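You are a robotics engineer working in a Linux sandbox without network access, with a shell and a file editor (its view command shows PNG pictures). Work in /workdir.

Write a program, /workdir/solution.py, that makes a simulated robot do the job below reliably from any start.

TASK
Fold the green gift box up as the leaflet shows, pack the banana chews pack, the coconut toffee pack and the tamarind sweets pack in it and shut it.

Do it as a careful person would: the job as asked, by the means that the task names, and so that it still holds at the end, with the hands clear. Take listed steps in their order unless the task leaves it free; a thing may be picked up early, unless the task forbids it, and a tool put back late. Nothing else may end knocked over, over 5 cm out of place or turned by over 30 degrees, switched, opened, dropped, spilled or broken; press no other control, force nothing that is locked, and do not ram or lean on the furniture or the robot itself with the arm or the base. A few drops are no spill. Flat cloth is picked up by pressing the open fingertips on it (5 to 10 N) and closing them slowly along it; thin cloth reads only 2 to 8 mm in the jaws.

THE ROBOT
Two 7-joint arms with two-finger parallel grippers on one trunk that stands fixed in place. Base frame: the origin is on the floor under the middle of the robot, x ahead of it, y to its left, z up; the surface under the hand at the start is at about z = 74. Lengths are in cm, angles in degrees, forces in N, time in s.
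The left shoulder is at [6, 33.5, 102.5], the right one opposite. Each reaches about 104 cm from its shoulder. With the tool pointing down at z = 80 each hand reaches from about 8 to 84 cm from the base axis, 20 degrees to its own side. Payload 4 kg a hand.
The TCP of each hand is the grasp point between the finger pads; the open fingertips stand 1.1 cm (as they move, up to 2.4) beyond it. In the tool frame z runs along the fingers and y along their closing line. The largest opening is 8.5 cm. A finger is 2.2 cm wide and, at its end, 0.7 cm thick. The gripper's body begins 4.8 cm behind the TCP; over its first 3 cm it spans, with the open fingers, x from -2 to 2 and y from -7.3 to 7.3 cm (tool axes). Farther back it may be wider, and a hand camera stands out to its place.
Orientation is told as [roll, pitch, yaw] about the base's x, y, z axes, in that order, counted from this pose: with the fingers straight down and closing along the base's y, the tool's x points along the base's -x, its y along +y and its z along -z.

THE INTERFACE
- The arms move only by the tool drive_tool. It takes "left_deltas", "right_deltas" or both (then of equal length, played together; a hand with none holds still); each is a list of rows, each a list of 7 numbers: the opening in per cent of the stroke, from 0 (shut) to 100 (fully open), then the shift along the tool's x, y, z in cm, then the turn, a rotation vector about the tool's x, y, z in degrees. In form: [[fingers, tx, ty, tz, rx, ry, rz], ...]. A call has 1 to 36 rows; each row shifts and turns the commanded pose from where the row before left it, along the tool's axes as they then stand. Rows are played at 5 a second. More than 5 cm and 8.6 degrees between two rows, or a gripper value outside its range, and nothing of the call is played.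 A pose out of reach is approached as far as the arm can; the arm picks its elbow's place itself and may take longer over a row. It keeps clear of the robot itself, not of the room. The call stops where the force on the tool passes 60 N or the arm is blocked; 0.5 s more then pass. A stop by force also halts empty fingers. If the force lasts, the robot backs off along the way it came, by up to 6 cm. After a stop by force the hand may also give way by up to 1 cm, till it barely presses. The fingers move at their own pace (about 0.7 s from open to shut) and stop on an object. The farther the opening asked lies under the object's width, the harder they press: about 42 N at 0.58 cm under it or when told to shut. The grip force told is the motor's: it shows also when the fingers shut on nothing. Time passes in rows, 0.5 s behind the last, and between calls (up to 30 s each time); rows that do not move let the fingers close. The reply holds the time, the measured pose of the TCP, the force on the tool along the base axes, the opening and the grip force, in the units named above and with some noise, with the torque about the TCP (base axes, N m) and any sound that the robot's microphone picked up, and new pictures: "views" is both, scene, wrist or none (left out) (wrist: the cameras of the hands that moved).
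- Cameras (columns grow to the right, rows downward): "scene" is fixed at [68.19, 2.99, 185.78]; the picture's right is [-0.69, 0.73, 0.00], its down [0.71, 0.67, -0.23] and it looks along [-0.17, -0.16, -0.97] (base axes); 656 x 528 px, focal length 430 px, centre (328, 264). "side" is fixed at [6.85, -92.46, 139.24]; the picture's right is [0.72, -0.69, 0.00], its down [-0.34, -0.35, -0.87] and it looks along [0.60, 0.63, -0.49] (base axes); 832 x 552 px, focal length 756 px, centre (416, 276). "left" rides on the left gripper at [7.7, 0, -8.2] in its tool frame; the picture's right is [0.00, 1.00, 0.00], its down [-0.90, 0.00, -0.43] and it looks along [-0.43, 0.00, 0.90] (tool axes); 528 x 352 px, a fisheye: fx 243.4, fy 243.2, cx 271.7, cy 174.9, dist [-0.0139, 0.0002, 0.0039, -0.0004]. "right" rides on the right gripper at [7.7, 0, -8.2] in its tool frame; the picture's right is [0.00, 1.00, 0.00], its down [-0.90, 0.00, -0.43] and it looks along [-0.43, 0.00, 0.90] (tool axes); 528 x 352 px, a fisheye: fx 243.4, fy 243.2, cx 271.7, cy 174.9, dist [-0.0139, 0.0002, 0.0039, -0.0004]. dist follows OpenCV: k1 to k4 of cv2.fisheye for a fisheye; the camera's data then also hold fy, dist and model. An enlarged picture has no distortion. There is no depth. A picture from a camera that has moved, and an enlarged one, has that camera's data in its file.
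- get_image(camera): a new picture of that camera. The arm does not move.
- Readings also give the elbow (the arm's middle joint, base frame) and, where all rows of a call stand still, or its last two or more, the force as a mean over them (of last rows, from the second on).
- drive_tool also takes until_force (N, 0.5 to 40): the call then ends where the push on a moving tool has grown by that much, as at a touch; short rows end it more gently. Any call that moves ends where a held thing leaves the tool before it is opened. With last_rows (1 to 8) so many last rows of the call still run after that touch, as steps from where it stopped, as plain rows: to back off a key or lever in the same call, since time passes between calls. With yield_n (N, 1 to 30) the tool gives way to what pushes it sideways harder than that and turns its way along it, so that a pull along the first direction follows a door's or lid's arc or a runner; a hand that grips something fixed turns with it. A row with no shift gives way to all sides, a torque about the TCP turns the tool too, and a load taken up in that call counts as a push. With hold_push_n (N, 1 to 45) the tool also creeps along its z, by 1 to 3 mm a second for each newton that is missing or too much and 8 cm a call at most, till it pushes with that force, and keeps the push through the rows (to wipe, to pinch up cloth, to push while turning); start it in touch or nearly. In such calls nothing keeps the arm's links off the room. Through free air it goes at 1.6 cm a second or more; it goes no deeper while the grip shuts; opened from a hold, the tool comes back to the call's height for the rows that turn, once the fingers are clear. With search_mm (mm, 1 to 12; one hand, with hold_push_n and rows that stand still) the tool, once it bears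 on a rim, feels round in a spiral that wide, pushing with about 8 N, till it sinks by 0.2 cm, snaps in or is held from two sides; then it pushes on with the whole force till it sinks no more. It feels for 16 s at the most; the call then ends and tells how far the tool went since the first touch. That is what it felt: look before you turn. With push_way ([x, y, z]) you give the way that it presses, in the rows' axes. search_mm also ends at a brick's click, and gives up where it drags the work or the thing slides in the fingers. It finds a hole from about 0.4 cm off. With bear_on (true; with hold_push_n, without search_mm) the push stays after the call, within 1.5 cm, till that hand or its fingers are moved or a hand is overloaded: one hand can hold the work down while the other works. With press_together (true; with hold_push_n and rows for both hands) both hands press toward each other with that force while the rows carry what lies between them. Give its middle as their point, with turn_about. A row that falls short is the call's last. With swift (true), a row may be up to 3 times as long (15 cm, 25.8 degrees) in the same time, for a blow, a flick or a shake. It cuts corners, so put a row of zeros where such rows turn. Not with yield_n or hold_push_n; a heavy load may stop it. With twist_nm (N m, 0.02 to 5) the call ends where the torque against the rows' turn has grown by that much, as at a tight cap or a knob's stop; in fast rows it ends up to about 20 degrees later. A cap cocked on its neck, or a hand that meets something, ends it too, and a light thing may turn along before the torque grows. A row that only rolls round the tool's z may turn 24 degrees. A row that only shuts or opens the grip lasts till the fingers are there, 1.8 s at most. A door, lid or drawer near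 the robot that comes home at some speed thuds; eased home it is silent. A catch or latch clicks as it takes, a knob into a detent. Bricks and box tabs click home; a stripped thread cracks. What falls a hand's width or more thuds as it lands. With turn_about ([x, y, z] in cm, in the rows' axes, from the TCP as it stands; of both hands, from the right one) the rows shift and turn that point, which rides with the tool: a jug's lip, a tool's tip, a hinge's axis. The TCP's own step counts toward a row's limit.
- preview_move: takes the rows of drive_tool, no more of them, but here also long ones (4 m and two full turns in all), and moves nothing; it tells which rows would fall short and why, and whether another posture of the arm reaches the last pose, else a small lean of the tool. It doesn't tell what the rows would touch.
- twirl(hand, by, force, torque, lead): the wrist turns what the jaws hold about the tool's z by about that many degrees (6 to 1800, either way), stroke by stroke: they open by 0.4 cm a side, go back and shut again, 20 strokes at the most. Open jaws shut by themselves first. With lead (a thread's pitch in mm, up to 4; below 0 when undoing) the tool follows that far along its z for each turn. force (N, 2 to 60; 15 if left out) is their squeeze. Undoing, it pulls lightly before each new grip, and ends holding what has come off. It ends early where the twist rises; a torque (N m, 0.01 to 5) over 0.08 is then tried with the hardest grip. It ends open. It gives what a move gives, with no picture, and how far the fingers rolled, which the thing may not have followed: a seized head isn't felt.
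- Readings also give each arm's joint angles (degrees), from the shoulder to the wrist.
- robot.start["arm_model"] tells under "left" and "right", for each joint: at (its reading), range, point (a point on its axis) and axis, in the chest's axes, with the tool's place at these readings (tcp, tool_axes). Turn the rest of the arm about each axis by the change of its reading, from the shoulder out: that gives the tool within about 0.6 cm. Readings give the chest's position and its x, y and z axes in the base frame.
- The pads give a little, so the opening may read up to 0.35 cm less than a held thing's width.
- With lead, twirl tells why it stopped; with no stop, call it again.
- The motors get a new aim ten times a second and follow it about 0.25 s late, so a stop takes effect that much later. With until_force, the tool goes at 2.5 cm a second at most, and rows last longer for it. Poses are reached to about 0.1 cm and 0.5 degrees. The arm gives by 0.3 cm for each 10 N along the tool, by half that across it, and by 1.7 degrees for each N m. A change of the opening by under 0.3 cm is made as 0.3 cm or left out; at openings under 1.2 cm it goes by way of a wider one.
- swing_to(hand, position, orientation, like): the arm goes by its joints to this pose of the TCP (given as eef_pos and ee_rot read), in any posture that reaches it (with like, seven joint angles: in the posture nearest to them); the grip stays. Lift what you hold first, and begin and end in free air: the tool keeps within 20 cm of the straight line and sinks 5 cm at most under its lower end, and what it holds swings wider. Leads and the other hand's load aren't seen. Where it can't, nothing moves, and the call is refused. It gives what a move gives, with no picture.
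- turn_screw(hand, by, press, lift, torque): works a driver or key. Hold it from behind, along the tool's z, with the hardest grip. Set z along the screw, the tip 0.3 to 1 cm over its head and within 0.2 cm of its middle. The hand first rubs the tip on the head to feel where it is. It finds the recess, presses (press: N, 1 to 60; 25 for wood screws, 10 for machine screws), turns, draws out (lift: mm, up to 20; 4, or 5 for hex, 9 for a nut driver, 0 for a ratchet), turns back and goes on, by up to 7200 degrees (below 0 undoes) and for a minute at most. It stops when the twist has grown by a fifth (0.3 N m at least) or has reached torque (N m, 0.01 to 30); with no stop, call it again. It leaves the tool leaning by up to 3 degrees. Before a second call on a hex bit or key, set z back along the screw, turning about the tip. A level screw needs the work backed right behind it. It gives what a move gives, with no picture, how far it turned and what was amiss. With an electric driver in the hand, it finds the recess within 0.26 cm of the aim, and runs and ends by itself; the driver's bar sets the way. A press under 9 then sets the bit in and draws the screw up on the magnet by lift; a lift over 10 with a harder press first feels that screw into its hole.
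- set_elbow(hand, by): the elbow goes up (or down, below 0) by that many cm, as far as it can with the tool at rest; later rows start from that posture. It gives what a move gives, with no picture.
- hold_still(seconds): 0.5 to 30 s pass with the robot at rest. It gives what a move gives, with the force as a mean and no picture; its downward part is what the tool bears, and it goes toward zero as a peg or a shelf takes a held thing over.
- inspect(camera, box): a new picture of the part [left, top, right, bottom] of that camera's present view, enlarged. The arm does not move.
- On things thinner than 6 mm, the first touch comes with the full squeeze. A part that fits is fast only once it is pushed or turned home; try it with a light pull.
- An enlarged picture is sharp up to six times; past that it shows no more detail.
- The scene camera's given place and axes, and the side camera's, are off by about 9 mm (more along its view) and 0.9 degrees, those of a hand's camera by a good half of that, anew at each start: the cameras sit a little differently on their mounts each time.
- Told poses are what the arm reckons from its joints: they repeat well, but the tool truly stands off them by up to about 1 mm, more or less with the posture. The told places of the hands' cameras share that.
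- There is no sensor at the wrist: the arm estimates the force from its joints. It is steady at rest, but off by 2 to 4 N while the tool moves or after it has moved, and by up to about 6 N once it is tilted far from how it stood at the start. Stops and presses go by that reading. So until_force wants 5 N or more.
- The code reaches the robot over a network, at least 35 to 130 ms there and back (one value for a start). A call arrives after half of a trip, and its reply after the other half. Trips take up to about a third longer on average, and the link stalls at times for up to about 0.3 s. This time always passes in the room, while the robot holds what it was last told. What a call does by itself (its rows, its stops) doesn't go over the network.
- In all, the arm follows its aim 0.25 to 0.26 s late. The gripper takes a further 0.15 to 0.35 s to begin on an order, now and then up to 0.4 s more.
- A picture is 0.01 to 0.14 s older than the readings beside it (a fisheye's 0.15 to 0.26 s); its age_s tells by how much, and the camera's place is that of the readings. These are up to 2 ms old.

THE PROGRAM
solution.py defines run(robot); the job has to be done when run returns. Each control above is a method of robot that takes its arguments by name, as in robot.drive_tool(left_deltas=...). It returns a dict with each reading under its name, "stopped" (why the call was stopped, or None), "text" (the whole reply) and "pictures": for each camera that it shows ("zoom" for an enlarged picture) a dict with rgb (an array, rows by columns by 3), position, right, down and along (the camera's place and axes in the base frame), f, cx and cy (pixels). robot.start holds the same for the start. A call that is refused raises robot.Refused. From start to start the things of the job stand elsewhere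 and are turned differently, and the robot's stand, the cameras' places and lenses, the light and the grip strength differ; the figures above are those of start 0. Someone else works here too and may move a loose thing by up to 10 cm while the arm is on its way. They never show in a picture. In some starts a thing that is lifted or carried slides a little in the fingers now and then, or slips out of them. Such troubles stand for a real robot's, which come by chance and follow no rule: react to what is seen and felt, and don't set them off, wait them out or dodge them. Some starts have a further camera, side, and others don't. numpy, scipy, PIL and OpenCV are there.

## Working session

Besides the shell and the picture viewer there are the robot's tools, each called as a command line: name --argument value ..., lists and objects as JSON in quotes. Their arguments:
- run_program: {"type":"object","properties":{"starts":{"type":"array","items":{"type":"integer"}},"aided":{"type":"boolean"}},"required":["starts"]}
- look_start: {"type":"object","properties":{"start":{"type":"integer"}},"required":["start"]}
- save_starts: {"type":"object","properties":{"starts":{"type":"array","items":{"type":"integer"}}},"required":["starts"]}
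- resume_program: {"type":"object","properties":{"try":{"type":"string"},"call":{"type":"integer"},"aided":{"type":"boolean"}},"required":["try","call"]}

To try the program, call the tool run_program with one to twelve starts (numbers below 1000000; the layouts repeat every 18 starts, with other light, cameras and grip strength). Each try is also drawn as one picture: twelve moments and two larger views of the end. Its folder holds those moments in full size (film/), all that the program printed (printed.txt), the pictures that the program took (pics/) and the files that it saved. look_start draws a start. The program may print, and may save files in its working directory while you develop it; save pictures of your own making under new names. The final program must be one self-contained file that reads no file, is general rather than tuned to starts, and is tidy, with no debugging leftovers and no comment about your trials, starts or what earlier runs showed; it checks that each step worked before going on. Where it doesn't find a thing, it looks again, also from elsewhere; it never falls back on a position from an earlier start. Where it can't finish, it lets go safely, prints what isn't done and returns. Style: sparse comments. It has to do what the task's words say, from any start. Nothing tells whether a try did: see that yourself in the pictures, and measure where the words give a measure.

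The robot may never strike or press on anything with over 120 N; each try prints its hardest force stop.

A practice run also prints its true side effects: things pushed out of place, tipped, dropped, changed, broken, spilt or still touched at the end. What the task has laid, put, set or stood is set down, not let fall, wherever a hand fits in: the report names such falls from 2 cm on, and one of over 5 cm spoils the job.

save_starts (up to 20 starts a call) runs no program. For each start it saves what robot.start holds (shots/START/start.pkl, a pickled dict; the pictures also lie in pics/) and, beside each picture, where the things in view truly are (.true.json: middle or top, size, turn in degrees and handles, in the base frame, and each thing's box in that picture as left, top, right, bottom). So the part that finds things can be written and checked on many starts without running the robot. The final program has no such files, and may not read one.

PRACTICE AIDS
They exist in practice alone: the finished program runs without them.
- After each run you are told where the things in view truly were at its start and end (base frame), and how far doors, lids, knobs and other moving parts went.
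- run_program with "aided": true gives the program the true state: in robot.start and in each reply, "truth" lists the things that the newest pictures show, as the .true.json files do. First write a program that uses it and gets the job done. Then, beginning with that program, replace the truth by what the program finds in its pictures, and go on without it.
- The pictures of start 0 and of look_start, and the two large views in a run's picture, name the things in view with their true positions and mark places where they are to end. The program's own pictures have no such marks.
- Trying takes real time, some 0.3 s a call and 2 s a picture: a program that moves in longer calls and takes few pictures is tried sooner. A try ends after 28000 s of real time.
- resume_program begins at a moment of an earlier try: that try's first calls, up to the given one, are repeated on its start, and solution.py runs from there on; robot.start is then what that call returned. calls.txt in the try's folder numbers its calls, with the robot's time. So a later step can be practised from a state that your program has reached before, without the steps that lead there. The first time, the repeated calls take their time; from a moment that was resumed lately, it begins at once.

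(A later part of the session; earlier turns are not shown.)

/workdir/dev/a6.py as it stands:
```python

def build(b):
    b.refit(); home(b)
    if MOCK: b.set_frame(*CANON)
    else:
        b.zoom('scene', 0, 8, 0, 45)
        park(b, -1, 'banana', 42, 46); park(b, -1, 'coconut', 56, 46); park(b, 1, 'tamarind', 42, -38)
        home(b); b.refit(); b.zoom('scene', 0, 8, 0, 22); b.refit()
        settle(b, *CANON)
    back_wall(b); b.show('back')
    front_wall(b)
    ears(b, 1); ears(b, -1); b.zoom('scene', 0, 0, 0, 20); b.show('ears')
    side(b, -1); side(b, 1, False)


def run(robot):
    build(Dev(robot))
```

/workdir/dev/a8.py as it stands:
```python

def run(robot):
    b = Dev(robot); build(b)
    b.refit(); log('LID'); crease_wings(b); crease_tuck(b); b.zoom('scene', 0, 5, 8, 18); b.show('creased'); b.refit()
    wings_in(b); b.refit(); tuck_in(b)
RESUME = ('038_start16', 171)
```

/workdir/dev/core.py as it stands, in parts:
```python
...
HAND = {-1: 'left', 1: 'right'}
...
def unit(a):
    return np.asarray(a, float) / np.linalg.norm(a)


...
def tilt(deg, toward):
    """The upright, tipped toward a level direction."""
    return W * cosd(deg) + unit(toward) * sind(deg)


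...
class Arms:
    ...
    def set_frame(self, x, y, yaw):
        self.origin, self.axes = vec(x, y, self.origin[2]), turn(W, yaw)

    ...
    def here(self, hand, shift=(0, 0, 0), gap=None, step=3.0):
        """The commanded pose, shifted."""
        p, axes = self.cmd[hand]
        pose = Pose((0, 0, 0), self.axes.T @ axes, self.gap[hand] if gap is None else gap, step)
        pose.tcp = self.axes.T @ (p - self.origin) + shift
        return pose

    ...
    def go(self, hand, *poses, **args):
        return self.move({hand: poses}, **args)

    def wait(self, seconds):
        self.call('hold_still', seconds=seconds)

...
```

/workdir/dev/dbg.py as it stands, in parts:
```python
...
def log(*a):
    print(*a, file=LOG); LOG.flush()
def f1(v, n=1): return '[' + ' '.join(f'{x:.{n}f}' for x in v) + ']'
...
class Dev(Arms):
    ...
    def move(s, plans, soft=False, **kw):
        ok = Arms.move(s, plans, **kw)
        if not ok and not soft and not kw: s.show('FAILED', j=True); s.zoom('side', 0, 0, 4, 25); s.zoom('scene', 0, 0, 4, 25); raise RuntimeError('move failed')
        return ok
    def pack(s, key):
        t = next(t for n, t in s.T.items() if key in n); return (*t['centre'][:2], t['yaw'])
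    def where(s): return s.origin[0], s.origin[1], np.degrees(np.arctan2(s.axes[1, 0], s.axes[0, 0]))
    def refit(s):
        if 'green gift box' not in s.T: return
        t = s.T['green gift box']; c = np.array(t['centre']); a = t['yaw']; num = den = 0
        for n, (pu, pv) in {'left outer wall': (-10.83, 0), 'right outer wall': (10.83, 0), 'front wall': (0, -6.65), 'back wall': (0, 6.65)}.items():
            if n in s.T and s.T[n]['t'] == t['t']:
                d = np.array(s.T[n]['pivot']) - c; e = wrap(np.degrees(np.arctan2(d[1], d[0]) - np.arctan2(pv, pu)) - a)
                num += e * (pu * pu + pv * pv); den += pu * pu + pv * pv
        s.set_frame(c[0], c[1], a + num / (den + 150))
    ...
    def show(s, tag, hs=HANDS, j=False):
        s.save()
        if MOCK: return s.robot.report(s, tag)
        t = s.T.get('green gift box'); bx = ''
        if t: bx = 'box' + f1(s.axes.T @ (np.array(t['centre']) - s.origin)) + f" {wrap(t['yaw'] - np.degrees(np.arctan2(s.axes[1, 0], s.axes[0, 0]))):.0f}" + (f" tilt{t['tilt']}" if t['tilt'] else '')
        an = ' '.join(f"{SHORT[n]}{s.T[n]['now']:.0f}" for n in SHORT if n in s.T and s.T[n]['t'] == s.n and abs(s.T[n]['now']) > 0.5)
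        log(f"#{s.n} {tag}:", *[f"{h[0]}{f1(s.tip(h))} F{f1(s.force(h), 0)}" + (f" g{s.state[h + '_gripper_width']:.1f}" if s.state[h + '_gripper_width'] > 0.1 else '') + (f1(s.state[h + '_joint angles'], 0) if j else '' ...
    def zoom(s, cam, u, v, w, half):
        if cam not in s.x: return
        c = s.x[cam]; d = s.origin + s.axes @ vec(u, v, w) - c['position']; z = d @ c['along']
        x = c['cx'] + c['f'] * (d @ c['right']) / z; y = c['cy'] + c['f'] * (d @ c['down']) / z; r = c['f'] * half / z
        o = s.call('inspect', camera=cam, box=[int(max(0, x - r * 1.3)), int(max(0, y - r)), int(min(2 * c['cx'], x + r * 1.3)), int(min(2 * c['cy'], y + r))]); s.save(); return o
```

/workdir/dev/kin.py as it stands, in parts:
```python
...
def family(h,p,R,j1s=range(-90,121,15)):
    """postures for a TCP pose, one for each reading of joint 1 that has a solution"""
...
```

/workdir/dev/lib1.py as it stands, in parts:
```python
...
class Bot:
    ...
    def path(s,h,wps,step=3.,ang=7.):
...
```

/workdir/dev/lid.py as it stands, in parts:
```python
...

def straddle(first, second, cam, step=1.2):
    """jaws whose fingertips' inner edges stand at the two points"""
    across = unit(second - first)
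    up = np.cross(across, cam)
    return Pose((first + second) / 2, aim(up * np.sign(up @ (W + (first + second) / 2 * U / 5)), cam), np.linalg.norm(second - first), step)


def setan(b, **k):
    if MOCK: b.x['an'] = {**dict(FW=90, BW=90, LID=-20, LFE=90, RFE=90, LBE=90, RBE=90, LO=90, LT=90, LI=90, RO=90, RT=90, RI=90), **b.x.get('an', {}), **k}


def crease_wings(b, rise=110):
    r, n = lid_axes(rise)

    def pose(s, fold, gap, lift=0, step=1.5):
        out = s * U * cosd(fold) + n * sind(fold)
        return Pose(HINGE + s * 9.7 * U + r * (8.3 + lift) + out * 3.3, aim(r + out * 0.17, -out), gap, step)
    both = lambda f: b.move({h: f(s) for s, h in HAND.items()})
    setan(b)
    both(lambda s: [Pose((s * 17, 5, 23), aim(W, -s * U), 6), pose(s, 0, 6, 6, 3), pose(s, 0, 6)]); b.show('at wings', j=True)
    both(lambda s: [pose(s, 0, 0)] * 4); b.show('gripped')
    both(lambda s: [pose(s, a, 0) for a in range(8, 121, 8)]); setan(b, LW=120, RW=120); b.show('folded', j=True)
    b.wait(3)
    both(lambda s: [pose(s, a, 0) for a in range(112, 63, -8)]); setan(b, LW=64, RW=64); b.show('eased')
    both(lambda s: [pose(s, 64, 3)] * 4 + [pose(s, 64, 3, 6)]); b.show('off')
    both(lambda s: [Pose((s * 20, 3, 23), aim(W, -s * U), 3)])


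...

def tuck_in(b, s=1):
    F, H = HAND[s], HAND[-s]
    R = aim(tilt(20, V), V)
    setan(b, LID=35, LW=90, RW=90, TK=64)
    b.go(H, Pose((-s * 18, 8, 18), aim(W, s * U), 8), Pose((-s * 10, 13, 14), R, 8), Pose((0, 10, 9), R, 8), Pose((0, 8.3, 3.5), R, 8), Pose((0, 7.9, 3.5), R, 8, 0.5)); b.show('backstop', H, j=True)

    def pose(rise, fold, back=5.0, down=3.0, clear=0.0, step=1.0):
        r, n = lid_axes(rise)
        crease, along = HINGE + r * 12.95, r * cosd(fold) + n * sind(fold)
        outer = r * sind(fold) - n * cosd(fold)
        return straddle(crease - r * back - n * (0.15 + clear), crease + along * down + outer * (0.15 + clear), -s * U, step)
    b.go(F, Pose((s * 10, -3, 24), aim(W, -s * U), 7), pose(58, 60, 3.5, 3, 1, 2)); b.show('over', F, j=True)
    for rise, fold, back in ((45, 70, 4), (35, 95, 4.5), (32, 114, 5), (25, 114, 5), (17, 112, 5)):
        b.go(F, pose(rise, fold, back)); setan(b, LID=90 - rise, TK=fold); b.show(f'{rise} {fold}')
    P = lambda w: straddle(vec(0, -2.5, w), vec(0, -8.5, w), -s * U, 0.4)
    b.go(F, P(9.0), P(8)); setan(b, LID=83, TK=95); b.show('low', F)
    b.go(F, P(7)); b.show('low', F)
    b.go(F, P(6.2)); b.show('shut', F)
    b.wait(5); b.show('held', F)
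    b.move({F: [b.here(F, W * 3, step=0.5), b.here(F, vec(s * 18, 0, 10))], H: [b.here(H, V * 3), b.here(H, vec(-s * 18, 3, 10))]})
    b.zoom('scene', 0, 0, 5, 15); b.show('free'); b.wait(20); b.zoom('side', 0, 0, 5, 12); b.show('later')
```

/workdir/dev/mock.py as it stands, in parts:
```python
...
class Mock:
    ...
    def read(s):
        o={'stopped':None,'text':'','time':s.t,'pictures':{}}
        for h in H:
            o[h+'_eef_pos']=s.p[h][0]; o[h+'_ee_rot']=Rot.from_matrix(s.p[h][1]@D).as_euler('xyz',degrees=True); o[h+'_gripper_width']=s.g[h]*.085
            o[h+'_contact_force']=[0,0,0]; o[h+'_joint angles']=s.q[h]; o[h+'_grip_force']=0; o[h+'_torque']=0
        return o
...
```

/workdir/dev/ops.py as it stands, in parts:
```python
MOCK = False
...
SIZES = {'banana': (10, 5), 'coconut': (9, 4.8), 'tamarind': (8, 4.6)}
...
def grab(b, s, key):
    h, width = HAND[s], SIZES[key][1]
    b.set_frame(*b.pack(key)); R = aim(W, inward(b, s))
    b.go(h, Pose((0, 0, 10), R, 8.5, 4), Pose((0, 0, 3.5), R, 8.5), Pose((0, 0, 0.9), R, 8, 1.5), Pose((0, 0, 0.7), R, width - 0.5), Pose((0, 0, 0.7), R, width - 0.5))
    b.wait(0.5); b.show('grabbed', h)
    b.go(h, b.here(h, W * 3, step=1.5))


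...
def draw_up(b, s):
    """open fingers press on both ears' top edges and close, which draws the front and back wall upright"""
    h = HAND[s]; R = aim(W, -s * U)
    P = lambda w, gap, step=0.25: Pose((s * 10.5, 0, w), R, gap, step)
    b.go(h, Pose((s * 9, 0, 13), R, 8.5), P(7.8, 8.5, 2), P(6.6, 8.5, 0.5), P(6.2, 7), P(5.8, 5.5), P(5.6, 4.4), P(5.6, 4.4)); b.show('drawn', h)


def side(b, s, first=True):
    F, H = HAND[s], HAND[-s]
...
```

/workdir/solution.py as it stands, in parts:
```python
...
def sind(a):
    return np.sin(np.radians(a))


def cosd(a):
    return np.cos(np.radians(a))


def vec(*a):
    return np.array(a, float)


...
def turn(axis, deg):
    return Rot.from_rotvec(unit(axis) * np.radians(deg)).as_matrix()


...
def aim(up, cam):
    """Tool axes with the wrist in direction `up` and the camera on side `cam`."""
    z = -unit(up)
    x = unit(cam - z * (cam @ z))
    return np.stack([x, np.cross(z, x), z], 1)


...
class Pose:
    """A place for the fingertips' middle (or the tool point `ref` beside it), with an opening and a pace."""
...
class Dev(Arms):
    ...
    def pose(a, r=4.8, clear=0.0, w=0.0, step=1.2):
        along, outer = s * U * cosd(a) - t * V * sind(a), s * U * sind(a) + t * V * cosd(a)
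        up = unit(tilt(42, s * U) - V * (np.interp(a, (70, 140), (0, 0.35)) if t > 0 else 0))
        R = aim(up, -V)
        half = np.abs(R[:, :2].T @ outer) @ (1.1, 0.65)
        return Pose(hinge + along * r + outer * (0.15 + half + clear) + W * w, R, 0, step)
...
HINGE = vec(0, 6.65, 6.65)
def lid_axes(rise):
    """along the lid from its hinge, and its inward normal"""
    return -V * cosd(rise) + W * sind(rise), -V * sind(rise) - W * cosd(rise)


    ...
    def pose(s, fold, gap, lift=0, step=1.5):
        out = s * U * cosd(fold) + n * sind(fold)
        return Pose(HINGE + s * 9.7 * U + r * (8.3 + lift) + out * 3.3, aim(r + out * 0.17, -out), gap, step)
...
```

```bash
cd /workdir; cat > tmp/f.py <<'E'
import sys,os; sys.path.insert(0,'/workdir/dev'); os.chdir('/workdir/tmp')
from kin import *
ns={}; exec(open('/workdir/solution.py').read(),ns); globals().update({k:v for k,v in ns.items() if k in('Pose','aim','turn','vec','tilt','lid_axes','HINGE','sind','cosd','straddle','U','V','W','unit')})
def fam(h,pose,x=52,y=8,tag=''):
    A=turn(W,-90); F=family(h,vec(x,y,74)+A@pose.tcp,A@pose.axes,range(-75,76,25))
    print(tag,h,x,'|'.join(' '.join(f'{a:.0f}' for a in q) for q,e in F))
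E
cat > tmp/g.py <<'E'
exec(open('/workdir/tmp/f.py').read())
r,n=lid_axes(105)
for h,s in(('right',1),('left',-1)):
  for beta in (20,40):
    for fold in (0,50,100):
        out=r*cosd(fold)+n*sind(fold); up=out*cosd(beta)+s*U*sind(beta)
        fam(h,Pose(HINGE+r*12.95+out*2.2+s*U*3,aim(up,-s*U)),tag=f'b{beta} f{fold}')
E
python3 tmp/g.py
```

```text
b20 f0 right 52 
b20 f50 right 52 0 43 -60 97 81 40 -1|25 30 -16 98 37 17 28|25 30 -16 98 -142 -17 -153|50 29 21 99 -32 16 89|75 41 64 100 -77 37 122
b20 f100 right 52 25 61 -34 124 -23 -97 115|25 61 -34 124 157 97 -65|50 54 1 125 -30 -83 89|50 54 1 125 150 83 -91|75 59 35 126 -29 -69 63|75 59 35 125 151 69 -117
b40 f0 right 52 0 62 -49 46 -0 76 59|25 57 30 48 -66 92 84
b40 f50 right 52 -0 36 -33 105 -87 8 167|0 36 -33 104 93 -8 -14|25 31 4 105 -95 27 165|50 35 41 106 -101 46 160
b40 f100 right 52 0 66 -42 127 14 -81 125|0 66 -42 127 -167 81 -55|25 55 -7 128 11 -88 93|25 55 -7 128 -169 88 -87|50 58 27 129 6 -92 65|50 58 27 129 -174 92 -115|75 81 68 130 -2 -93 20
b20 f0 left 52 -0 57 -34 38 4 96 66|25 60 59 40 -67 112 91
b20 f50 left 52 -25 34 -60 110 70 22 17|-25 34 -60 110 -110 -22 -164|0 23 -21 111 -12 10 91|25 21 12 112 -60 17 135|50 25 47 113 -77 31 147|50 25 46 113 103 -31 -33
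b20 f100 left 52 0 64 -33 142 1 -105 118|25 56 0 142 -5 -104 87|25 56 0 142 175 104 -93|50 62 34 143 -9 -100 56|50 62 33 143 171 100 -124|75 96 79 144 -7 -90 0
b40 f0 left 52 0 52 -1 54 -39 89 90
b40 f50 left 52 -25 33 -37 111 -69 22 163|-0 28 -1 112 -84 40 171|25 30 34 113 -91 56 172
b40 f100 left 52 -25 64 -35 135 39 -75 119|-25 64 -35 135 -141 75 -61|0 55 -1 136 39 -95 95|0 55 -1 136 -141 95 -85|25 60 32 137 33 -112 71|25 60 32 137 -147 112 -109
```

```bash
cd /workdir; cat > tmp/g.py <<'E'
exec(open('/workdir/tmp/f.py').read())
r,n=lid_axes(105)
for h,s in(('right',1),):
  for beta in (65,):
    for fold in (0,50,105):
        out=r*cosd(fold)+n*sind(fold); up=out*cosd(beta)+s*U*sind(beta)
        fam(h,Pose(HINGE+r*12.95+out*3.3+s*U*6.8,aim(up,-s*U)),tag=f'b{beta} f{fold}')
for h,s in(('right',1),('left',-1)):
  for rise in (95,):
    r,n=lid_axes(rise)
    for fold in (0,60,115):
        out = s * U * cosd(fold) + n * sind(fold)
        fam(h,Pose(HINGE + s * 9.7 * U + r * 8.3 + out * 3.3, aim(r + out * 0.17, -out)),tag=f'wing {rise} {fold}')
  for rise in (105,70,30):
        r, n = lid_axes(rise)
        crease = HINGE + s * 9.7 * U + r * 9
        fam(h,straddle(crease - s * U * 1.8 - n * 0.15, crease + n * 3.4 + s * U * -0.3, r),tag=f'V {rise}')
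E
python3 tmp/g.py
```

```text
b65 f0 right 52 -0 55 -8 68 -63 76 103|25 61 47 70 -99 105 108
b65 f50 right 52 
b65 f105 right 52 -25 72 -45 115 67 -50 105|-25 72 -45 115 -113 50 -74|0 59 -8 116 61 -82 89|0 59 -8 116 -119 82 -91|25 62 27 117 50 -106 72|25 62 27 117 -130 106 -108
wing 95 0 right 52 0 58 -57 60 36 79 44|0 58 -57 60 -144 -79 -136|25 47 7 61 -17 74 75|50 65 81 63 -72 101 100
wing 95 60 right 52 0 56 -66 73 51 75 -33|25 40 -7 74 2 61 -1|50 43 40 75 -33 67 23
wing 95 115 right 52 25 47 -24 63 24 74 -74|50 47 30 64 -17 73 -48|50 47 30 64 163 -73 132
V 105 right 52 0 84 -4 46 -77 108 116
V 70 right 52 -25 93 -73 67 -2 68 123|-0 70 -3 69 -67 95 160
V 30 right 52 -25 73 -48 92 -32 47 -174|-0 61 -3 93 -71 75 -149|25 67 39 94 -93 106 -145
wing 95 0 left 52 -0 42 -12 72 -2 70 81|25 44 36 73 -35 78 104
wing 95 60 left 52 0 34 -20 87 9 56 9|25 33 20 88 -18 58 31|50 47 70 89 -51 75 57
wing 95 115 left 52 0 40 -38 82 32 66 -69|25 35 6 83 2 60 -46|50 42 51 84 151 -66 159|50 42 51 84 -29 66 -21
V 105 left 52 -25 94 -52 38 -28 105 102
V 70 left 52 -25 75 -26 63 -40 96 152
V 30 left 52 -50 91 -75 87 15 61 155|-25 63 -15 89 -47 77 -155|0 64 27 90 -71 103 -139
```

```bash
cd /workdir; python3 - <<'E'
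s=open('dev/lid.py').read()
i=s.index('def straddle'); j=s.index('def setan')
s=s[:i]+'''def straddle(first, second, up, cam, step=1.2):
    """jaws whose fingertips' inner edges stand at the two points"""
    across = unit(second - first)
    up = unit(up - across * (up @ across))
    side = np.cross(across, up)
    return Pose((first + second) / 2, aim(up, side * np.sign(side @ cam)), np.linalg.norm(second - first), step)


'''+s[j:]
i=s.index('def crease_wings'); j=s.index('def tuck_in')
s=s[:i]+'''def crease_wings(b):
    def pose(s, fold, gap, lift=0, step=1.5, rise=100, back=0):
        r, n = lid_axes(rise)
        out = s * U * cosd(fold) + n * sind(fold)
        return Pose(HINGE + s * 9.7 * U + r * (8.3 + lift) + out * 3.3 - n * back, aim(r + out * 0.25, -out), gap, step)
    both = lambda f: b.move({h: f(s) for s, h in HAND.items()})
    setan(b)
    both(lambda s: [Pose((s * 17, 5, 23), aim(W, -s * U), 8), pose(s, 0, 8, 6, 3, back=1.7), pose(s, 0, 8, back=1.7)]); b.show('at wings', j=True)
    both(lambda s: [pose(s, 0, 4, back=0.8), pose(s, 0, 2)] + [pose(s, 0, 0)] * 4); setan(b, LID=-10); b.show('gripped')
    both(lambda s: [pose(s, a, 0) for a in range(8, 81, 8)])
    for first in HAND:
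        both(lambda s: [pose(s, a if s == first else 85, 0) for a in range(88, 121, 8)]); setan(b, LW=120 if first < 0 else 85, RW=120 if first > 0 else 85); b.show('folded', j=True)
        b.wait(3)
        both(lambda s: [pose(s, a if s == first else 85, 0) for a in range(112, 85, -8)])
    both(lambda s: [pose(s, a, 0, rise=105) for a in range(80, 63, -8)]); setan(b, LW=64, RW=64, LID=-15); b.show('eased')
    both(lambda s: [pose(s, 64, 3, rise=105)] * 4 + [pose(s, 64, 3, 5, rise=105)]); b.show('off')
    both(lambda s: [Pose((s * 20, 3, 23), aim(W, -s * U), 3)])


def crease_tuck(b, s=-1):
    F, H = HAND[s], HAND[-s]
    R = aim(tilt(10, -V), -V)
    b.go(H, Pose((-s * 14, -4, 16), R, 4), Pose((-s * 10.5, -2.5, 9), R, 4), Pose((-s * 10.5, -2.5, 4.3), R, 4, 1.5), *[Pose((-s * 10.5, -2.5, 4.3), R, 0)] * 3); b.show('holds', H)

    def pose(rise, fold, gap, lift=0, step=1.5, back=0):
        r, n = lid_axes(rise)
        out = r * cosd(fold) + n * sind(fold)
        up = out * cosd(25) + s * U * sind(25)
        return Pose(HINGE + r * 12.95 + out * 2.8 + s * U * 2 + up * lift - n * back, aim(up, -s * U), gap, step)
    b.go(F, Pose((s * 14, 8, 29), aim(W, -s * U), 8.5), pose(96, 0, 8.5, 6, 3, 2.8), pose(96, 0, 8.5, back=2.8), pose(96, 0, 4, back=1), *[pose(96, 0, 0)] * 4); setan(b, LID=-6); b.show('tuck', F, j=True)
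    at = lambda a: pose(np.interp(a, (20, 112), (96, 128)), a, 0)
    b.go(F, *[at(a) for a in range(8, 57, 8)]); setan(b, TK=56, LID=-19); b.show('half', F, j=True)
    b.go(F, *[at(a) for a in range(64, 113, 8)]); setan(b, TK=112, LID=-38); b.show('folded', F, j=True)
    b.wait(3)
    b.go(F, *[at(a) for a in range(104, 55, -8)]); setan(b, TK=56, LID=-19); b.show('eased', F)
    b.go(F, *[pose(108, 56, 3)] * 4, pose(108, 56, 3, 6, 2)); b.show('off', F, j=True)
    b.go(H, *[b.here(H, gap=4)] * 3, b.here(H, W * 6, 4), Pose((-s * 20, -4, 16), R, 4))


def wings_in(b, start=108):
    def pose(s, rise, out=0.0, depth=3.4, step=1.2):
        r, n = lid_axes(rise)
        crease = HINGE + s * (9.7 + out) * U + r * 8.5
        lean = np.interp(rise, (25, 50, 110), (3.0, 0, 0))
        return straddle(crease - s * U * 1.5 - n * 0.3, crease + n * (depth - lean) + s * U * (lean * 0.8 + 0.4), s * U + r, r, step)
    both = lambda f: b.move({h: f(s) for s, h in HAND.items()})
    both(lambda s: [Pose((s * 22, 3, 24), aim(tilt(20, s * U), -s * U), 4), pose(s, start + 4, 8, step=3), pose(s, start + 4, 4)]); b.show('beside', j=True)
    both(lambda s: [pose(s, start + 4, 0, step=0.6)]); setan(b, LW=97, RW=97); b.show('wings in')
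    for lo, hi in ((80, start), (65, 75), (50, 60), (25, 45)):
        both(lambda s: [pose(s, a) for a in range(hi, lo - 1, -5)]); setan(b, LID=90 - lo); b.show(f'lid {lo}', j=lo < 30)
    b.zoom('scene', 0, 0, 5, 18); b.show('seen')
    b.wait(5)
    both(lambda s: [pose(s, a) for a in range(30, 66, 5)] + [pose(s, 65, 9, step=3)]); b.zoom('scene', 0, 0, 5, 18); b.show('free')


'''+s[j:]
s=s.replace("(0.15 + clear), -s * U, step)","(0.15 + clear), W, -s * U, step)").replace("vec(0, -8.5, w), -s * U, 0.4)","vec(0, -8.5, w), W, -s * U, 0.4)")
s=s.replace("def tuck_in(b, s=1)","def tuck_in(b, s=1)").replace("R = aim(tilt(20, V), V)","R = aim(tilt(35, V * 0.5 - s * U), V)")
s=s.replace("Pose((-s * 10, 13, 14), R, 8), Pose((0, 10, 9), R, 8), Pose((0, 8.3, 3.5), R, 8), Pose((0, 7.9, 3.5), R, 8, 0.5))","Pose((-s * 12, 13, 14), R, 6), Pose((0, 10.5, 6), R, 6), Pose((0, 9, 4), R, 6), Pose((0, 8, 4), R, 6, 0.5))")
open('dev/lid.py','w').write(s)
E
dev/mk ops.py a6.py lid.py a8.py; python3 dev/mock.py 2>&1 | grep -v ': *$' | sed -n '/at wings/,$p' | cut -c1-230
```

```text
 387s at wings: | l TK~cam:0.7 | r TK~cam:0.7
 389s gripped: | l LW~follower:0.5 | r RW~follower:0.5
 393s folded: | l TK~palm:0.2 LW~follower:0.5 | r RW~follower:0.5
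 399s folded: | l LW~follower:0.5 | r TK~palm:0.2 RW~follower:0.5
 404s eased: | l LW~follower:0.5 | r RW~follower:0.5
 414s holds: | r RFE~follower:0.5 RO~follower:0.1 RT~follower:0.1 RI~follower:0.1
 418s tuck: | l TK~link:0.2 | r RFE~follower:0.5 RO~follower:0.1 RT~follower:0.1 RI~follower:0.1
 420s half: | l TK~link:0.1 | r RFE~follower:0.5 RO~follower:0.1 RT~follower:0.1 RI~follower:0.1
 422s folded: | l TK~link:0.2 | r RFE~follower:0.5 RO~follower:0.1 RT~follower:0.1 RI~follower:0.1
 426s eased: | l TK~link:0.1 | r RFE~follower:0.5 RO~follower:0.1 RT~follower:0.1 RI~follower:0.1
 428s off: | r RFE~follower:0.5 RO~follower:0.1 RT~follower:0.1 RI~follower:0.1
 436s beside: left j6=115 right j6=110
 437s wings in: left j6=112 right j6=109
 439s lid 80: left j6=106
 440s lid 65: left j7=158 | l LID~follower:1.0 | r LID~follower:1.0
 442s lid 50: left j7=161 | l LID~follower:1.0 right j7=161 | r LID~follower:1.0
 445s lid 25: left IK 3.3 left j4=145 | l LID~link:-0.1 TK~follower:-0.0 right j7=159 | r LID~follower:-0.1 TK~link:-0.1
 445s seen: | l LID~link:-0.1 TK~follower:-0.0 | r LID~follower:-0.1 TK~link:-0.1
 454s free: left IK 2.1 left j4=145
 460s backstop: | l BW~link:0.3 LID~link:0.5
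 463s over: hands 2.3 link/link | l BW~link:0.3 LID~link:0.5 right j6=115
 464s 45 70: hands 2.8 link/link | l BW~link:0.3 LID~link:0.5 right j6=106
 466s 35 95: | l BW~link:0.3 LID~link:0.5
 466s 32 114: | l BW~link:0.3 LID~link:0.5
 467s 25 114: | l BW~link:0.3 LID~link:0.5
 468s 17 112: | l BW~link:0.3 LID~link:0.5
 470s low: | l BW~link:0.3 LID~link:0.5
 471s low: | l BW~link:0.3 LID~link:0.5 | r LID~follower:0.4
 472s shut: | l BW~link:0.3 LID~link:0.5 | r LID~follower:-0.0
 477s held: | l BW~link:0.3 LID~link:0.5 | r LID~follower:-0.0
```

```bash
cd /workdir; python3 - <<'E'
s=open('dev/lid.py').read()
i=s.index('def wings_in'); j=s.index('def tuck_in')
s=s[:i]+'''def wings_in(b, start=105):
    def pose(s, rise, out=0.0, step=1.2, back=0):
        r, n = lid_axes(rise)
        slant, gap = np.interp(rise, (75, 105), (28, 12)), np.interp(rise, (25, 50), (3.2, 4.1))
        across = n * cosd(slant) + s * U * sind(slant)
        upper = HINGE + s * (10.15 + out - gap * sind(slant)) * U + r * 8.5 - n * (0.3 + back)
        return straddle(upper, upper + across * gap, s * U + r * np.interp(rise, (30, 80), (0.4, 1)), r, step)
    both = lambda f: b.move({h: f(s) for s, h in HAND.items()})
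    both(lambda s: [Pose((s * 22, 3, 24), aim(tilt(20, s * U), -s * U), 4), pose(s, start, 8, 3, 1), pose(s, start, 4, back=1)]); b.show('beside', j=True)
    both(lambda s: [pose(s, start, 0, 0.6, 1)]); setan(b, LW=97, RW=97); b.show('wings in')
    for lo, hi in ((80, 100), (65, 75), (50, 60), (25, 45)):
        both(lambda s: [pose(s, a) for a in range(hi, lo - 1, -5)]); setan(b, LID=90 - lo); b.show(f'lid {lo}', j=lo < 30)
    b.zoom('scene', 0, 0, 5, 18); b.show('seen')
    b.wait(5)
    both(lambda s: [pose(s, a, 0.8) for a in range(30, 66, 5)] + [pose(s, 65, 9, step=3)]); b.zoom('scene', 0, 0, 5, 18); b.show('free')


'''+s[j:]
open('dev/lid.py','w').write(s)
E
sed -i 's/; b.refit(); tuck_in(b)/; b.wait(10); b.zoom("side", 0, 0, 8, 15); b.show("later")/' dev/a8.py
dev/mk ops.py a6.py lid.py a8.py; python3 dev/mock.py 2>&1 | grep -v ': *$' | sed -n '/beside/,$p' | cut -c1-230
```

```text
(no output)
```

resume_program --try "runs/038_start16" --call 171 --aided true

```text
start 16: the program ran to its end; ended at 564 s after 33 calls; force stops 0; side effects: none; picture: runs/039_start16/film.png
truly, at the start (base frame, cm): green gift box middle [52.9, -4.0, 74.1], turned -69.0 degrees; banana chews pack middle [44.2, 39.0, 75.1], turned -81.0 degrees; green gift box inside top [53.2, -3.9, 74.3], turned -69.0 degrees; coconut toffee pack middle [56.3, 27.6, 75.1], turned 3.0 degrees; tamarind sweets pack middle [40.9, -32.8, 75.1], turned -10.0 degrees; green gift box left inner wall middle [45.3, 15.8, 74.1], turned to 0.0 degrees (shut 90.0, open 0.0); green gift box left wall top middle [46.6, 12.5, 74.1], turned to 0.0 degrees (shut 90.0, open 0.0); green gift box front wall middle [43.6, -7.5, 74.1], turned to 0.0 degrees (shut 90.0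, open 0.0); green gift box right front ear middle [48.6, -20.1, 74.1], turned to -0.0 degrees (shut 90.0, open 0.0); green gift box left outer wall middle [47.8, 9.2, 74.1], turned to 0.0 degrees (shut 90.0, open 0.0); green gift box left front ear middle [38.9, 5.1, 74.1], turned to -0.0 degrees (shut 90.0, open 0.0); green gift box right outer wall middle [57.9, -17.2, 74.1], turned to 0.0 degrees (shut 90.0, open 0.0); green gift box left back ear middle [57.2, 12.1, 74.1], turned to 0.0 degrees (shut 90.0, open 0.0); green gift box right wall top middle [59.2, -20.5, 74.1], turned to 0.0 degrees (shut 90.0, open 0.0); green gift box right inner wall middle [60.4, -23.8, 74.1], turned to 0.0 degrees (shut 90.0, open 0.0); green gift box back wall middle [62.1, -0.5, 74.1], turned to -0.0 degrees (shut 90.0, open 0.0)
truly, at the end (base frame, cm): green gift box middle [41.4, 5.1, 74.1], turned -90.0 degrees; banana chews pack middle [42.1, 46.1, 75.1], turned 180.0 degrees; green gift box inside top [41.8, 5.1, 74.3], turned -90.0 degrees; coconut toffee pack middle [56.1, 46.1, 75.1], turned 0.0 degrees; tamarind sweets pack middle [42.0, -38.1, 75.1], turned 0.0 degrees; green gift box left lid wing middle [45.2, 15.7, 87.1], turned to 67.7 degrees (shut 90.0, open 0.0); green gift box right lid wing middle [45.3, -5.6, 87.1], turned to 67.9 degrees (shut 90.0, open 0.0); green gift box left wall top middle [41.4, 15.6, 80.6], turned to 92.4 degrees (shut 90.0, open 0.0); green gift box right wall top middle [41.5, -5.5, 80.7], turned to 84.5 degrees (shut 90.0, open 0.0); green gift box right back ear middle [45.0, -5.5, 77.2], turned to 89.6 degrees (shut 90.0, open 0.0); green gift box left outer wall middle [41.4, 15.9, 77.4], turned to 89.6 degrees (shut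 90.0, open 0.0); green gift box right outer wall middle [41.5, -5.8, 77.4], turned to 89.6 degrees (shut 90.0, open 0.0); green gift box right inner wall middle [41.5, -5.1, 77.5], turned to 94.8 degrees (shut 90.0, open 0.0); green gift box left inner wall middle [41.4, 15.2, 77.4], turned to 87.0 degrees (shut 90.0, open 0.0); green gift box lid middle [47.5, 5.1, 87.1], turned to 2.9 degrees (shut 90.0, open 0.0); green gift box left front ear middle [37.7, 15.6, 77.3], turned to 89.6 degrees (shut 90.0, open 0.0)
truly, parts that move: green gift box left inner wall turns from 90 (shut) to 0 (open) degrees: 0 at the start, 0 to 122.7 on the way, 87 at the end; green gift box left wall top turns from 90 (shut) to 0 (open) degrees: 0 at the start, 0 to 94.1 on the way, 92.4 at the end; green gift box front wall turns from 90 (shut) to 0 (open) degrees: 0 at the start, 0 to 89.5 on the way, 89.5 at the end; green gift box right front ear turns from 90 (shut) to 0 (open) degrees: -0 at the start, -0 to 90.1 on the way, 89.6 at the end; green gift box left outer wall turns from 90 (shut) to 0 (open) degrees: 0 at the start, 0 to 90.5 on the way, 89.6 at the end; green gift box left front ear turns from 90 (shut) to 0 (open) degrees: -0 at the start, -0 to 90 on the way, 89.6 at the end; green gift box right outer wall turns from 90 (shut) to 0 (open) degrees: 0 at the start, -0.1 to 90.5 on the way, 89.6 at the end; green gift box left back ear turns from 90 (shut) to 0 (open) degrees: 0 at the start, 0 to 90 on the way, 89.6 at the end
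```

```bash
cd /workdir; dev/lg | sed -E 's/ (FW|BW|[LR][FB]E|[LR]O)(8[89]|9[012])//g; s/ [LR][TI][0-9]+//g' | cut -c1-220
```

```text
resumed 171 None 475.6
#171 end: r[20.0 0.0 14.0] F[-1 0 0] box[0.1 -0.2 0.1] 1 LID-20 LW2
LID
#172 at wings: l[-13.0 9.7 14.5] F[1 -1 -0] g8.0[6 46 -2 68 -14 75 86] r[12.9 9.8 14.5] F[-2 0 -2] g8.0[18 48 5 62 -20 77 80] box[0.0 0.0 0.1] 0 LID-20 LW2
#173 gripped: l[-12.9 8.0 15.0] F[2 -3 5] g0.3 r[12.9 8.1 15.0] F[-1 0 1] g0.3 box[-0.0 -0.5 0.7] 0 tilt4 LID-7 LW-1
#175 folded: l[-8.2 5.3 15.5] F[-1 -3 4] g0.3[48 39 38 81 -17 67 -40] r[9.9 4.9 15.6] F[-0 1 4] g0.3[49 39 32 80 -22 63 -9] box[-0.0 -0.5 0.7] 1 tilt4 LID-6 LW120 RW85
#178 folded: l[-10.0 4.9 15.6] F[2 -1 3] g0.3[38 32 27 90 -17 57 -2] r[8.0 5.3 15.5] F[0 -1 4] g0.3[56 48 44 68 -24 76 -46] box[0.1 -0.4 0.5] 1 tilt3 LID-8 LW85 RW120
#181 eased: l[-11.1 6.0 15.6] F[1 -2 3] g0.3 r[11.1 6.1 15.7] F[-1 0 2] g0.3 box[0.1 -0.0 0.2] 1 LID-16 LW64 RW65
#182 off: l[-11.1 7.3 20.2] F[1 -0 0] g3.0 r[11.1 7.3 20.3] F[-1 1 -1] g3.0 box[0.1 0.1 0.1] 1 LID-16 LW64 RW64
#184 holds: r[10.4 -2.4 4.3] F[-1 -1 -1] g1.0 box[-0.2 0.1 0.2] 0 LID-16 LW64 RW64
#185 tuck: l[-2.0 8.4 22.3] F[1 -0 -2] g0.3[10 38 -4 69 -24 74 82] box[-0.2 0.1 0.2] 0 LID-7 LW64 RW64
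#186 half: l[-1.9 9.1 21.2] F[2 -1 0] g0.3[-4 23 -30 116 -43 2 121] box[-0.2 0.2 0.2] 0 LID-17 TK54 LW64 RW64
#187 folded: l[-1.9 11.9 17.9] F[2 -3 1] g0.3[2 52 -30 136 -2 -79 106] box[-0.2 0.1 0.2] 0 BW87 LID-33 TK110 LW64 RW64
#189 eased: l[-1.9 9.1 21.2] F[2 -0 -1] g0.3 box[-0.2 0.1 0.2] 0 LID-18 TK56 LW64 RW64
#190 off: l[-4.5 5.6 25.4] F[2 -1 -2] g3.0[-17 15 -41 119 -23 7 101] box[-0.2 0.1 0.2] 0 LID-18 TK56 LW64 RW64
#192 creased: l[-4.5 5.6 25.4] F[3 -1 -2] g3.0 r[19.9 -3.9 16.1] F[-1 1 0] g4.0 box[-0.1 0.1 0.1] 0 LID-18 TK56 LW64 RW64
#193 beside: l[-13.6 8.2 15.0] F[1 -1 1] g4.0[-21 61 -33 61 -16 86 98] r[13.7 8.3 15.1] F[-0 1 -3] g4.0[-1 57 -5 62 -40 86 105] box[0.0 0.0 0.1] -0 LID-18 TK56 LW64 RW64
#194 wings in: l[-9.7 8.2 15.0] F[-0 -1 -0] g4.0 r[9.6 8.3 15.1] F[1 1 -3] g4.0 box[0.0 0.2 0.2] -0 LID-18 TK56 LW97 RW97
#195 lid 80: l[-9.3 3.7 14.8] F[-1 -1 1] g4.0 r[9.3 3.7 14.8] F[0 1 -2] g4.0 box[-0.0 -2.9 0.2] -0 LID-8 TK56 LW96 RW96
#196 lid 65: l[-9.2 1.7 13.8] F[0 -1 -0] g4.0 r[9.1 1.7 13.8] F[0 2 -2] g4.1 box[-0.0 -4.3 0.2] -0 LID-4 TK56 LW96 RW96
#197 lid 50: l[-9.1 0.1 12.3] F[2 1 2] g4.0 r[9.2 0.1 12.2] F[0 1 -2] g4.1 box[0.1 -5.2 0.2] -0 LID5 LW94 RW94
#198 lid 25: l[-9.4 -1.4 9.2] F[-1 0 3] g3.1[-54 70 -65 122 12 13 155] r[9.3 -1.4 9.3] F[-0 2 1] g3.1[-37 68 -64 123 -18 -2 176] box[0.1 -6.7 0.1] 1 LW90 RW91
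#199 seen: l[-9.4 -1.4 9.2] F[-1 0 3] g3.1 r[9.3 -1.4 9.3] F[-0 2 1] g3.1 box[0.1 -6.8 0.1] 1 LW90 RW91
#202 free: l[-18.2 1.7 13.8] F[3 -2 0] g4.2 r[18.1 1.8 13.8] F[-2 0 -3] g4.1 box[-0.0 -7.9 0.1] -0 LID3 LW68 RW68
#204 later: l[-18.1 1.7 13.7] F[3 -1 -0] g4.2 r[18.1 1.8 13.7] F[-2 1 -3] g4.1 box[-0.0 -7.9 0.1] -0 LID3 LW68 RW68
```

```bash
cd /workdir; python3 - <<'E'
s=open('dev/lid.py').read()
i=s.index('def wings_in')
s=s[:i]+'''def pinch_wings(b, rise=107):
    r, n = lid_axes(rise)

    def pose(s, x, front, back, step=1.0):
        at = HINGE + s * (9.7 + x) * U + r * 7.3
        return straddle(at - n * (0.15 + back), at + n * front, s * U + r * 0.65, r, step)
    both = lambda f: b.move({h: f(s) for s, h in HAND.items()})
    both(lambda s: [Pose((s * 22, 3, 24), aim(tilt(20, s * U), -s * U), 4), pose(s, 8, 3.2, 1.5, 3), pose(s, 4, 3.2, 1.5)]); b.show('beside', j=True)
    both(lambda s: [pose(s, 0.3, 3.3, 1.2), pose(s, -2.2, 3.0, 0.3)]); setan(b, LW=135, RW=135); b.show('wings in')
    both(lambda s: [pose(s, -3.0, 2.0, 0), pose(s, -3.3, 1.0, 0), pose(s, -3.3, 1.0, 0)]); setan(b, LW=165, RW=165); b.show('pinched')
    b.wait(6)
    both(lambda s: [pose(s, -3.0, 2.5, 0.3), pose(s, -2, 3.3, 1), pose(s, 3, 3.3, 1, 1.5), pose(s, 9, 3.3, 1, 3)]); setan(b, LW=92, RW=92); b.show('off')
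    both(lambda s: [Pose((s * 22, 3, 24), aim(tilt(20, s * U), -s * U), 4)])


def shut(b, s=-1):
    F, H = HAND[s], HAND[-s]
    setan(b, LID=-17, LW=92, RW=92, TK=56)

    def pose(rise, fold, back, down, clear=0.0, step=1.0):
        r, n = lid_axes(rise)
        crease, along = HINGE + r * 12.95, r * cosd(fold) + n * sind(fold)
        outer = r * sind(fold) - n * cosd(fold)
        return straddle(crease - r * back - n * (0.15 + clear), crease + along * down + outer * (0.15 + clear), W + s * U * 0.25, -s * U, step)
    b.go(F, Pose((s * 10, 6, 28), aim(W, -s * U), 7), Pose((0, 9, 26), aim(W, -s * U), 6), pose(108, 56, 0.3, 3.8, 1, 1.5)); b.show('over', F, j=True)
    path = lambda a: pose(a, np.interp(a, (35, 60, 100), (113, 105, 100)), np.interp(a, (40, 100), (5, 1.8)), np.interp(a, (25, 60), (3, 3.6)))
    b.go(F, pose(107, 80, 1.2, 3.6, 0.3), path(105)); setan(b, TK=100); b.show('astride', F)
    for hi, lo in ((100, 80), (75, 65), (60, 50)):
        b.go(F, *[path(a) for a in range(hi, lo - 1, -5)]); setan(b, LID=90 - lo, TK=105); b.show(f'lid {lo}', F)
    R = aim(tilt(55, -s * U + V * 0.35), V)
    b.go(H, Pose((-s * 18, 12, 14), R, 0), Pose((-s * 2, 11, 6), R, 0), Pose((0, 7.9, 5.3), R, 0, 1)); b.show('backstop', H, j=True)
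    for hi, lo in ((45, 35), (30, 27), (24, 17)):
        b.go(F, *[path(a) for a in (hi, (hi + lo) / 2, lo)]); setan(b, LID=90 - lo, TK=113); b.show(f'lid {lo}', F, j=lo < 20)
    P = lambda w: straddle(vec(0, -2.5, w), vec(0, -8.5, w), W + s * U * 0.1, -s * U, 0.4)
    b.go(F, P(9.0), P(8)); setan(b, LID=83, TK=95); b.show('low', F)
    b.go(F, P(7)); b.show('low', F)
    b.go(F, P(6.3)); b.show('shut', F)
    b.wait(5); b.show('held', F)
    b.move({F: [b.here(F, W * 3, step=0.5), b.here(F, vec(s * 18, 0, 10))], H: [b.here(H, V * 3), b.here(H, vec(-s * 18, 3, 10))]})
    b.zoom('scene', 0, 0, 5, 15); b.show('free'); b.wait(20); b.zoom('side', 0, 0, 5, 12); b.show('later')


def stow(b, s, key, u):
    h, width, frame = HAND[s], SIZES[key][1], b.where()
    R = aim(W, -V)
    b.go(h, Pose((s * 22, -3, 14), R, 8.5))
    if not MOCK: grab(b, s, key)
    b.go(h, b.here(h, W * 8)); b.set_frame(*frame)
    at = np.clip(u, -3.5, 3.5); g = width - 0.5
    b.go(h, Pose((s * 18, 0, 11), R, g), Pose((at, 0.4, 11), R, g), Pose((at, 0.4, 2, ), R, g, 2), Pose((at, 0.4, 1.0), R, g, 0.5)); b.show('down', h)
    b.go(h, *[Pose((at, 0.4, 1.0), R, width + 0.6)] * 3, Pose((at, 0.4, 3.5), R, width + 0.6))
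    if u:
        t = np.sign(u); edge = at - t * (width / 2 + 1.6)
        b.go(h, Pose((edge, 0.4, 4), R, 0), Pose((edge, 0.4, 4), R, 0), Pose((edge, 0.4, 1.1), R, 0, 1.5), Pose((u - t * (width / 2 + 0.65), 0.4, 1.1), R, 0, 0.7), Pose((edge, 0.4, 1.5), R, 0))
    b.go(h, b.here(h, W * 11), Pose((s * 22, -3, 14), R, 4))
    b.zoom('scene', 0, 0, 3, 14); b.show('stowed', h)
    if not MOCK: x, y, a = b.pack(key); log('   ', key, f1(b.axes.T @ (vec(x, y, 74) - b.origin)), a)
    b.refit()
E
cat > dev/a8.py <<'E'

def run(robot):
    b = Dev(robot); build(b)
    b.refit(); log('LID'); setan(b)
    stow(b, -1, 'banana', -6); stow(b, -1, 'coconut', 6); stow(b, 1, 'tamarind', 0)
    crease_wings(b); crease_tuck(b); b.zoom('scene', 0, 5, 8, 18); b.show('creased'); b.refit()
    pinch_wings(b); b.zoom('scene', 0, 5, 8, 18); b.show('pinched'); b.refit(); shut(b)
RESUME = ('038_start16', 171)
E
dev/mk ops.py a6.py lid.py a8.py; python3 dev/mock.py 2>&1 | grep -v ': *$' | sed -n '/ off: left j7=160/,$p' | tail -32 | grep -v 'LT~\|RT~' | cut -c1-230
```

```text
 297s off: left j7=160
 303s hold: left j7=158
 319s raised: table 1.1 rlink
 345s flipped: | l LFE~follower:0.5 LBE~follower:0.8
 348s over: | l LFE~follower:0.5 LBE~follower:0.8
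 350s down: | l LFE~follower:0.5 LBE~follower:0.8
  File "/workdir/dev/mock.py", line 44, in <module>
    ns={}; exec(open('/workdir/solution.py').read(),ns); ns['RESUME']=None; ns['MOCK']=True; ns['run'](Mock())
                                                                                             ~~~~~~~~~^^^^^^^^
  File "<string>", line 592, in run
NameError: name 'stow' is not defined  File "<stdin>", line 3
    s=s[:i]+'''def pinch_wings(b, rise=107):
            ^
SyntaxError: unterminated triple-quoted string literal (detected at line 60)
```

```bash
cd /workdir; python3 - <<'E'
s=open('dev/lid.py').read()
open('dev/lid.py','w').write(s[:s.index('def wings_in')])
E
cat >> dev/lid.py <<'E'
def pinch_wings(b, rise=107):
    r, n = lid_axes(rise)

    def pose(s, x, front, back, step=1.0):
        at = HINGE + s * (9.7 + x) * U + r * 7.3
        return straddle(at - n * (0.15 + back), at + n * front, s * U + r * 0.65, r, step)
    both = lambda f: b.move({h: f(s) for s, h in HAND.items()})
    both(lambda s: [Pose((s * 22, 3, 24), aim(tilt(20, s * U), -s * U), 4), pose(s, 8, 3.2, 1.5, 3), pose(s, 4, 3.2, 1.5)]); b.show('beside', j=True)
    both(lambda s: [pose(s, 0.3, 3.3, 1.2), pose(s, -2.2, 3.0, 0.3)]); setan(b, LW=135, RW=135); b.show('wings in')
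    both(lambda s: [pose(s, -3.0, 2.0, 0), pose(s, -3.3, 1.0, 0), pose(s, -3.3, 1.0, 0)]); setan(b, LW=165, RW=165); b.show('pinched')
    b.wait(6)
    both(lambda s: [pose(s, -3.0, 2.5, 0.3), pose(s, -2, 3.3, 1), pose(s, 3, 3.3, 1, 1.5), pose(s, 9, 3.3, 1, 3)]); setan(b, LW=92, RW=92); b.show('off')
    both(lambda s: [Pose((s * 22, 3, 24), aim(tilt(20, s * U), -s * U), 4)])


def shut(b, s=-1):
    F, H = HAND[s], HAND[-s]
    setan(b, LID=-17, LW=92, RW=92, TK=56)

    def pose(rise, fold, back, down, clear=0.0, step=1.0):
        r, n = lid_axes(rise)
        crease, along = HINGE + r * 12.95, r * cosd(fold) + n * sind(fold)
        outer = r * sind(fold) - n * cosd(fold)
        return straddle(crease - r * back - n * (0.15 + clear), crease + along * down + outer * (0.15 + clear), W + s * U * 0.25, -s * U, step)
    b.go(F, Pose((s * 10, 6, 28), aim(W, -s * U), 7), Pose((0, 9, 26), aim(W, -s * U), 6), pose(108, 56, 0.3, 3.8, 1, 1.5)); b.show('over', F, j=True)
    path = lambda a: pose(a, np.interp(a, (35, 60, 100), (113, 105, 100)), np.interp(a, (40, 100), (5, 1.8)), np.interp(a, (25, 60), (3, 3.6)))
    b.go(F, pose(107, 80, 1.2, 3.6, 0.3), path(105)); setan(b, TK=100); b.show('astride', F)
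    for hi, lo in ((100, 80), (75, 65), (60, 50)):
        b.go(F, *[path(a) for a in range(hi, lo - 1, -5)]); setan(b, LID=90 - lo, TK=105); b.show(f'lid {lo}', F)
    R = aim(tilt(55, -s * U + V * 0.35), V)
    b.go(H, Pose((-s * 18, 12, 14), R, 0), Pose((-s * 2, 11, 6), R, 0), Pose((0, 7.9, 5.3), R, 0, 1)); b.show('backstop', H, j=True)
    for hi, lo in ((45, 35), (30, 27), (24, 17)):
        b.go(F, *[path(a) for a in (hi, (hi + lo) / 2, lo)]); setan(b, LID=90 - lo, TK=113); b.show(f'lid {lo}', F, j=lo < 20)
    P = lambda w: straddle(vec(0, -2.5, w), vec(0, -8.5, w), W + s * U * 0.1, -s * U, 0.4)
    b.go(F, P(9.0), P(8)); setan(b, LID=83, TK=95); b.show('low', F)
    b.go(F, P(7)); b.show('low', F)
    b.go(F, P(6.3)); b.show('shut', F)
    b.wait(5); b.show('held', F)
    b.move({F: [b.here(F, W * 3, step=0.5), b.here(F, vec(s * 18, 0, 10))], H: [b.here(H, V * 3), b.here(H, vec(-s * 18, 3, 10))]})
    b.zoom('scene', 0, 0, 5, 15); b.show('free'); b.wait(20); b.zoom('side', 0, 0, 5, 12); b.show('later')


def stow(b, s, key, u):
    h, width, frame = HAND[s], SIZES[key][1], b.where()
    R = aim(W, -V)
    b.go(h, Pose((s * 22, -3, 14), R, 8.5))
    if not MOCK: grab(b, s, key)
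    b.go(h, b.here(h, W * 8)); b.set_frame(*frame)
    at = np.clip(u, -3.5, 3.5); g = width - 0.5
    b.go(h, Pose((s * 18, 0, 11), R, g), Pose((at, 0.4, 11), R, g), Pose((at, 0.4, 2, ), R, g, 2), Pose((at, 0.4, 1.0), R, g, 0.5)); b.show('down', h)
    b.go(h, *[Pose((at, 0.4, 1.0), R, width + 0.6)] * 3, Pose((at, 0.4, 3.5), R, width + 0.6))
    if u:
        t = np.sign(u); edge = at - t * (width / 2 + 1.6)
        b.go(h, Pose((edge, 0.4, 4), R, 0), Pose((edge, 0.4, 4), R, 0), Pose((edge, 0.4, 1.1), R, 0, 1.5), Pose((u - t * (width / 2 + 0.65), 0.4, 1.1), R, 0, 0.7), Pose((edge, 0.4, 1.5), R, 0))
    b.go(h, b.here(h, W * 11), Pose((s * 22, -3, 14), R, 4))
    b.zoom('scene', 0, 0, 3, 14); b.show('stowed', h)
    if not MOCK: x, y, a = b.pack(key); log('   ', key, f1(b.axes.T @ (vec(x, y, 74) - b.origin)), a)
    b.refit()
E
dev/mk ops.py a6.py lid.py a8.py; python3 dev/mock.py 2>&1 | grep -v ': *$' | tail -32 | grep -v 'LT~\|RT~\|LW~follower:0.5\|RW~follower:0.5' | cut -c1-230
```

```text
 426s at wings: | l TK~cam:0.7 | r TK~cam:0.7
 476s wings in: | l LID~link:0.2 LW~link:0.3 | r LID~link:0.3 RW~link:0.2
 477s pinched: | l LID~link:-0.1 LW~link:-0.0 | r LID~link:-0.1 RW~link:-0.0
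 491s over: left IK 8.3 left j6=117
 492s astride: left IK 7.3 left j6=117 | l LID~follower:0.5 TK~follower:0.7
 495s lid 80: left j6=113
 502s backstop: | r BW~link:0.6 LID~link:0.4
 504s lid 35: | r BW~link:0.6 LID~link:0.4
 505s lid 27: | l TK~follower:1.0 | r BW~link:0.6 LID~link:0.4
 506s lid 17: | l TK~follower:1.0 | r BW~link:0.6 LID~link:0.4
 508s low: | r BW~link:0.6 LID~link:0.4
 509s low: | l LID~follower:0.4 | r BW~link:0.6 LID~link:0.4
 510s shut: | l LID~follower:-0.1 | r BW~link:0.6 LID~link:0.4
 515s held: | l LID~follower:-0.1 | r BW~link:0.6 LID~link:0.4
```

```bash
cd /workdir; python3 - <<'E'
s=open('dev/lid.py').read()
i=s.index("    b.go(F, Pose((s * 10, 6, 28)"); j=s.index("    for hi, lo in ((100, 80)")
s=s[:i]+'''    R = aim(W, -s * U)
    b.go(F, Pose((s * 10, 6, 27), R, 5), Pose((0, 9.7, 25), R, 5)); b.show('over', F, j=True)
    path = lambda a: pose(a, np.interp(a, (35, 70, 105), (113, 108, 116)), np.interp(a, (40, 80, 105), (5, 2.3, 1.3)), np.interp(a, (25, 60), (3, 3.6)))
    b.go(F, Pose((0, 9.5, 19), R, 5, 1)); setan(b, TK=105); b.show('astride', F)
    b.go(F, path(105)); setan(b, TK=115); b.show('astride', F, j=True)
'''+s[j:]
open('dev/lid.py','w').write(s)
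E
dev/mk ops.py a6.py lid.py a8.py; python3 dev/mock.py 2>&1 | grep -v ': *$' | tail -12 | head -5| cut -c1-230
```

```text
 477s pinched: | l LID~link:-0.1 LW~link:-0.0 | r LID~link:-0.1 RW~link:-0.0
 491s astride: | l TK~follower:0.9
 492s astride: | l LID~follower:0.1 TK~follower:0.1
 497s lid 50: | l TK~follower:0.8
 502s backstop: | l TK~follower:0.8 | r BW~link:0.6 LID~link:0.4
```

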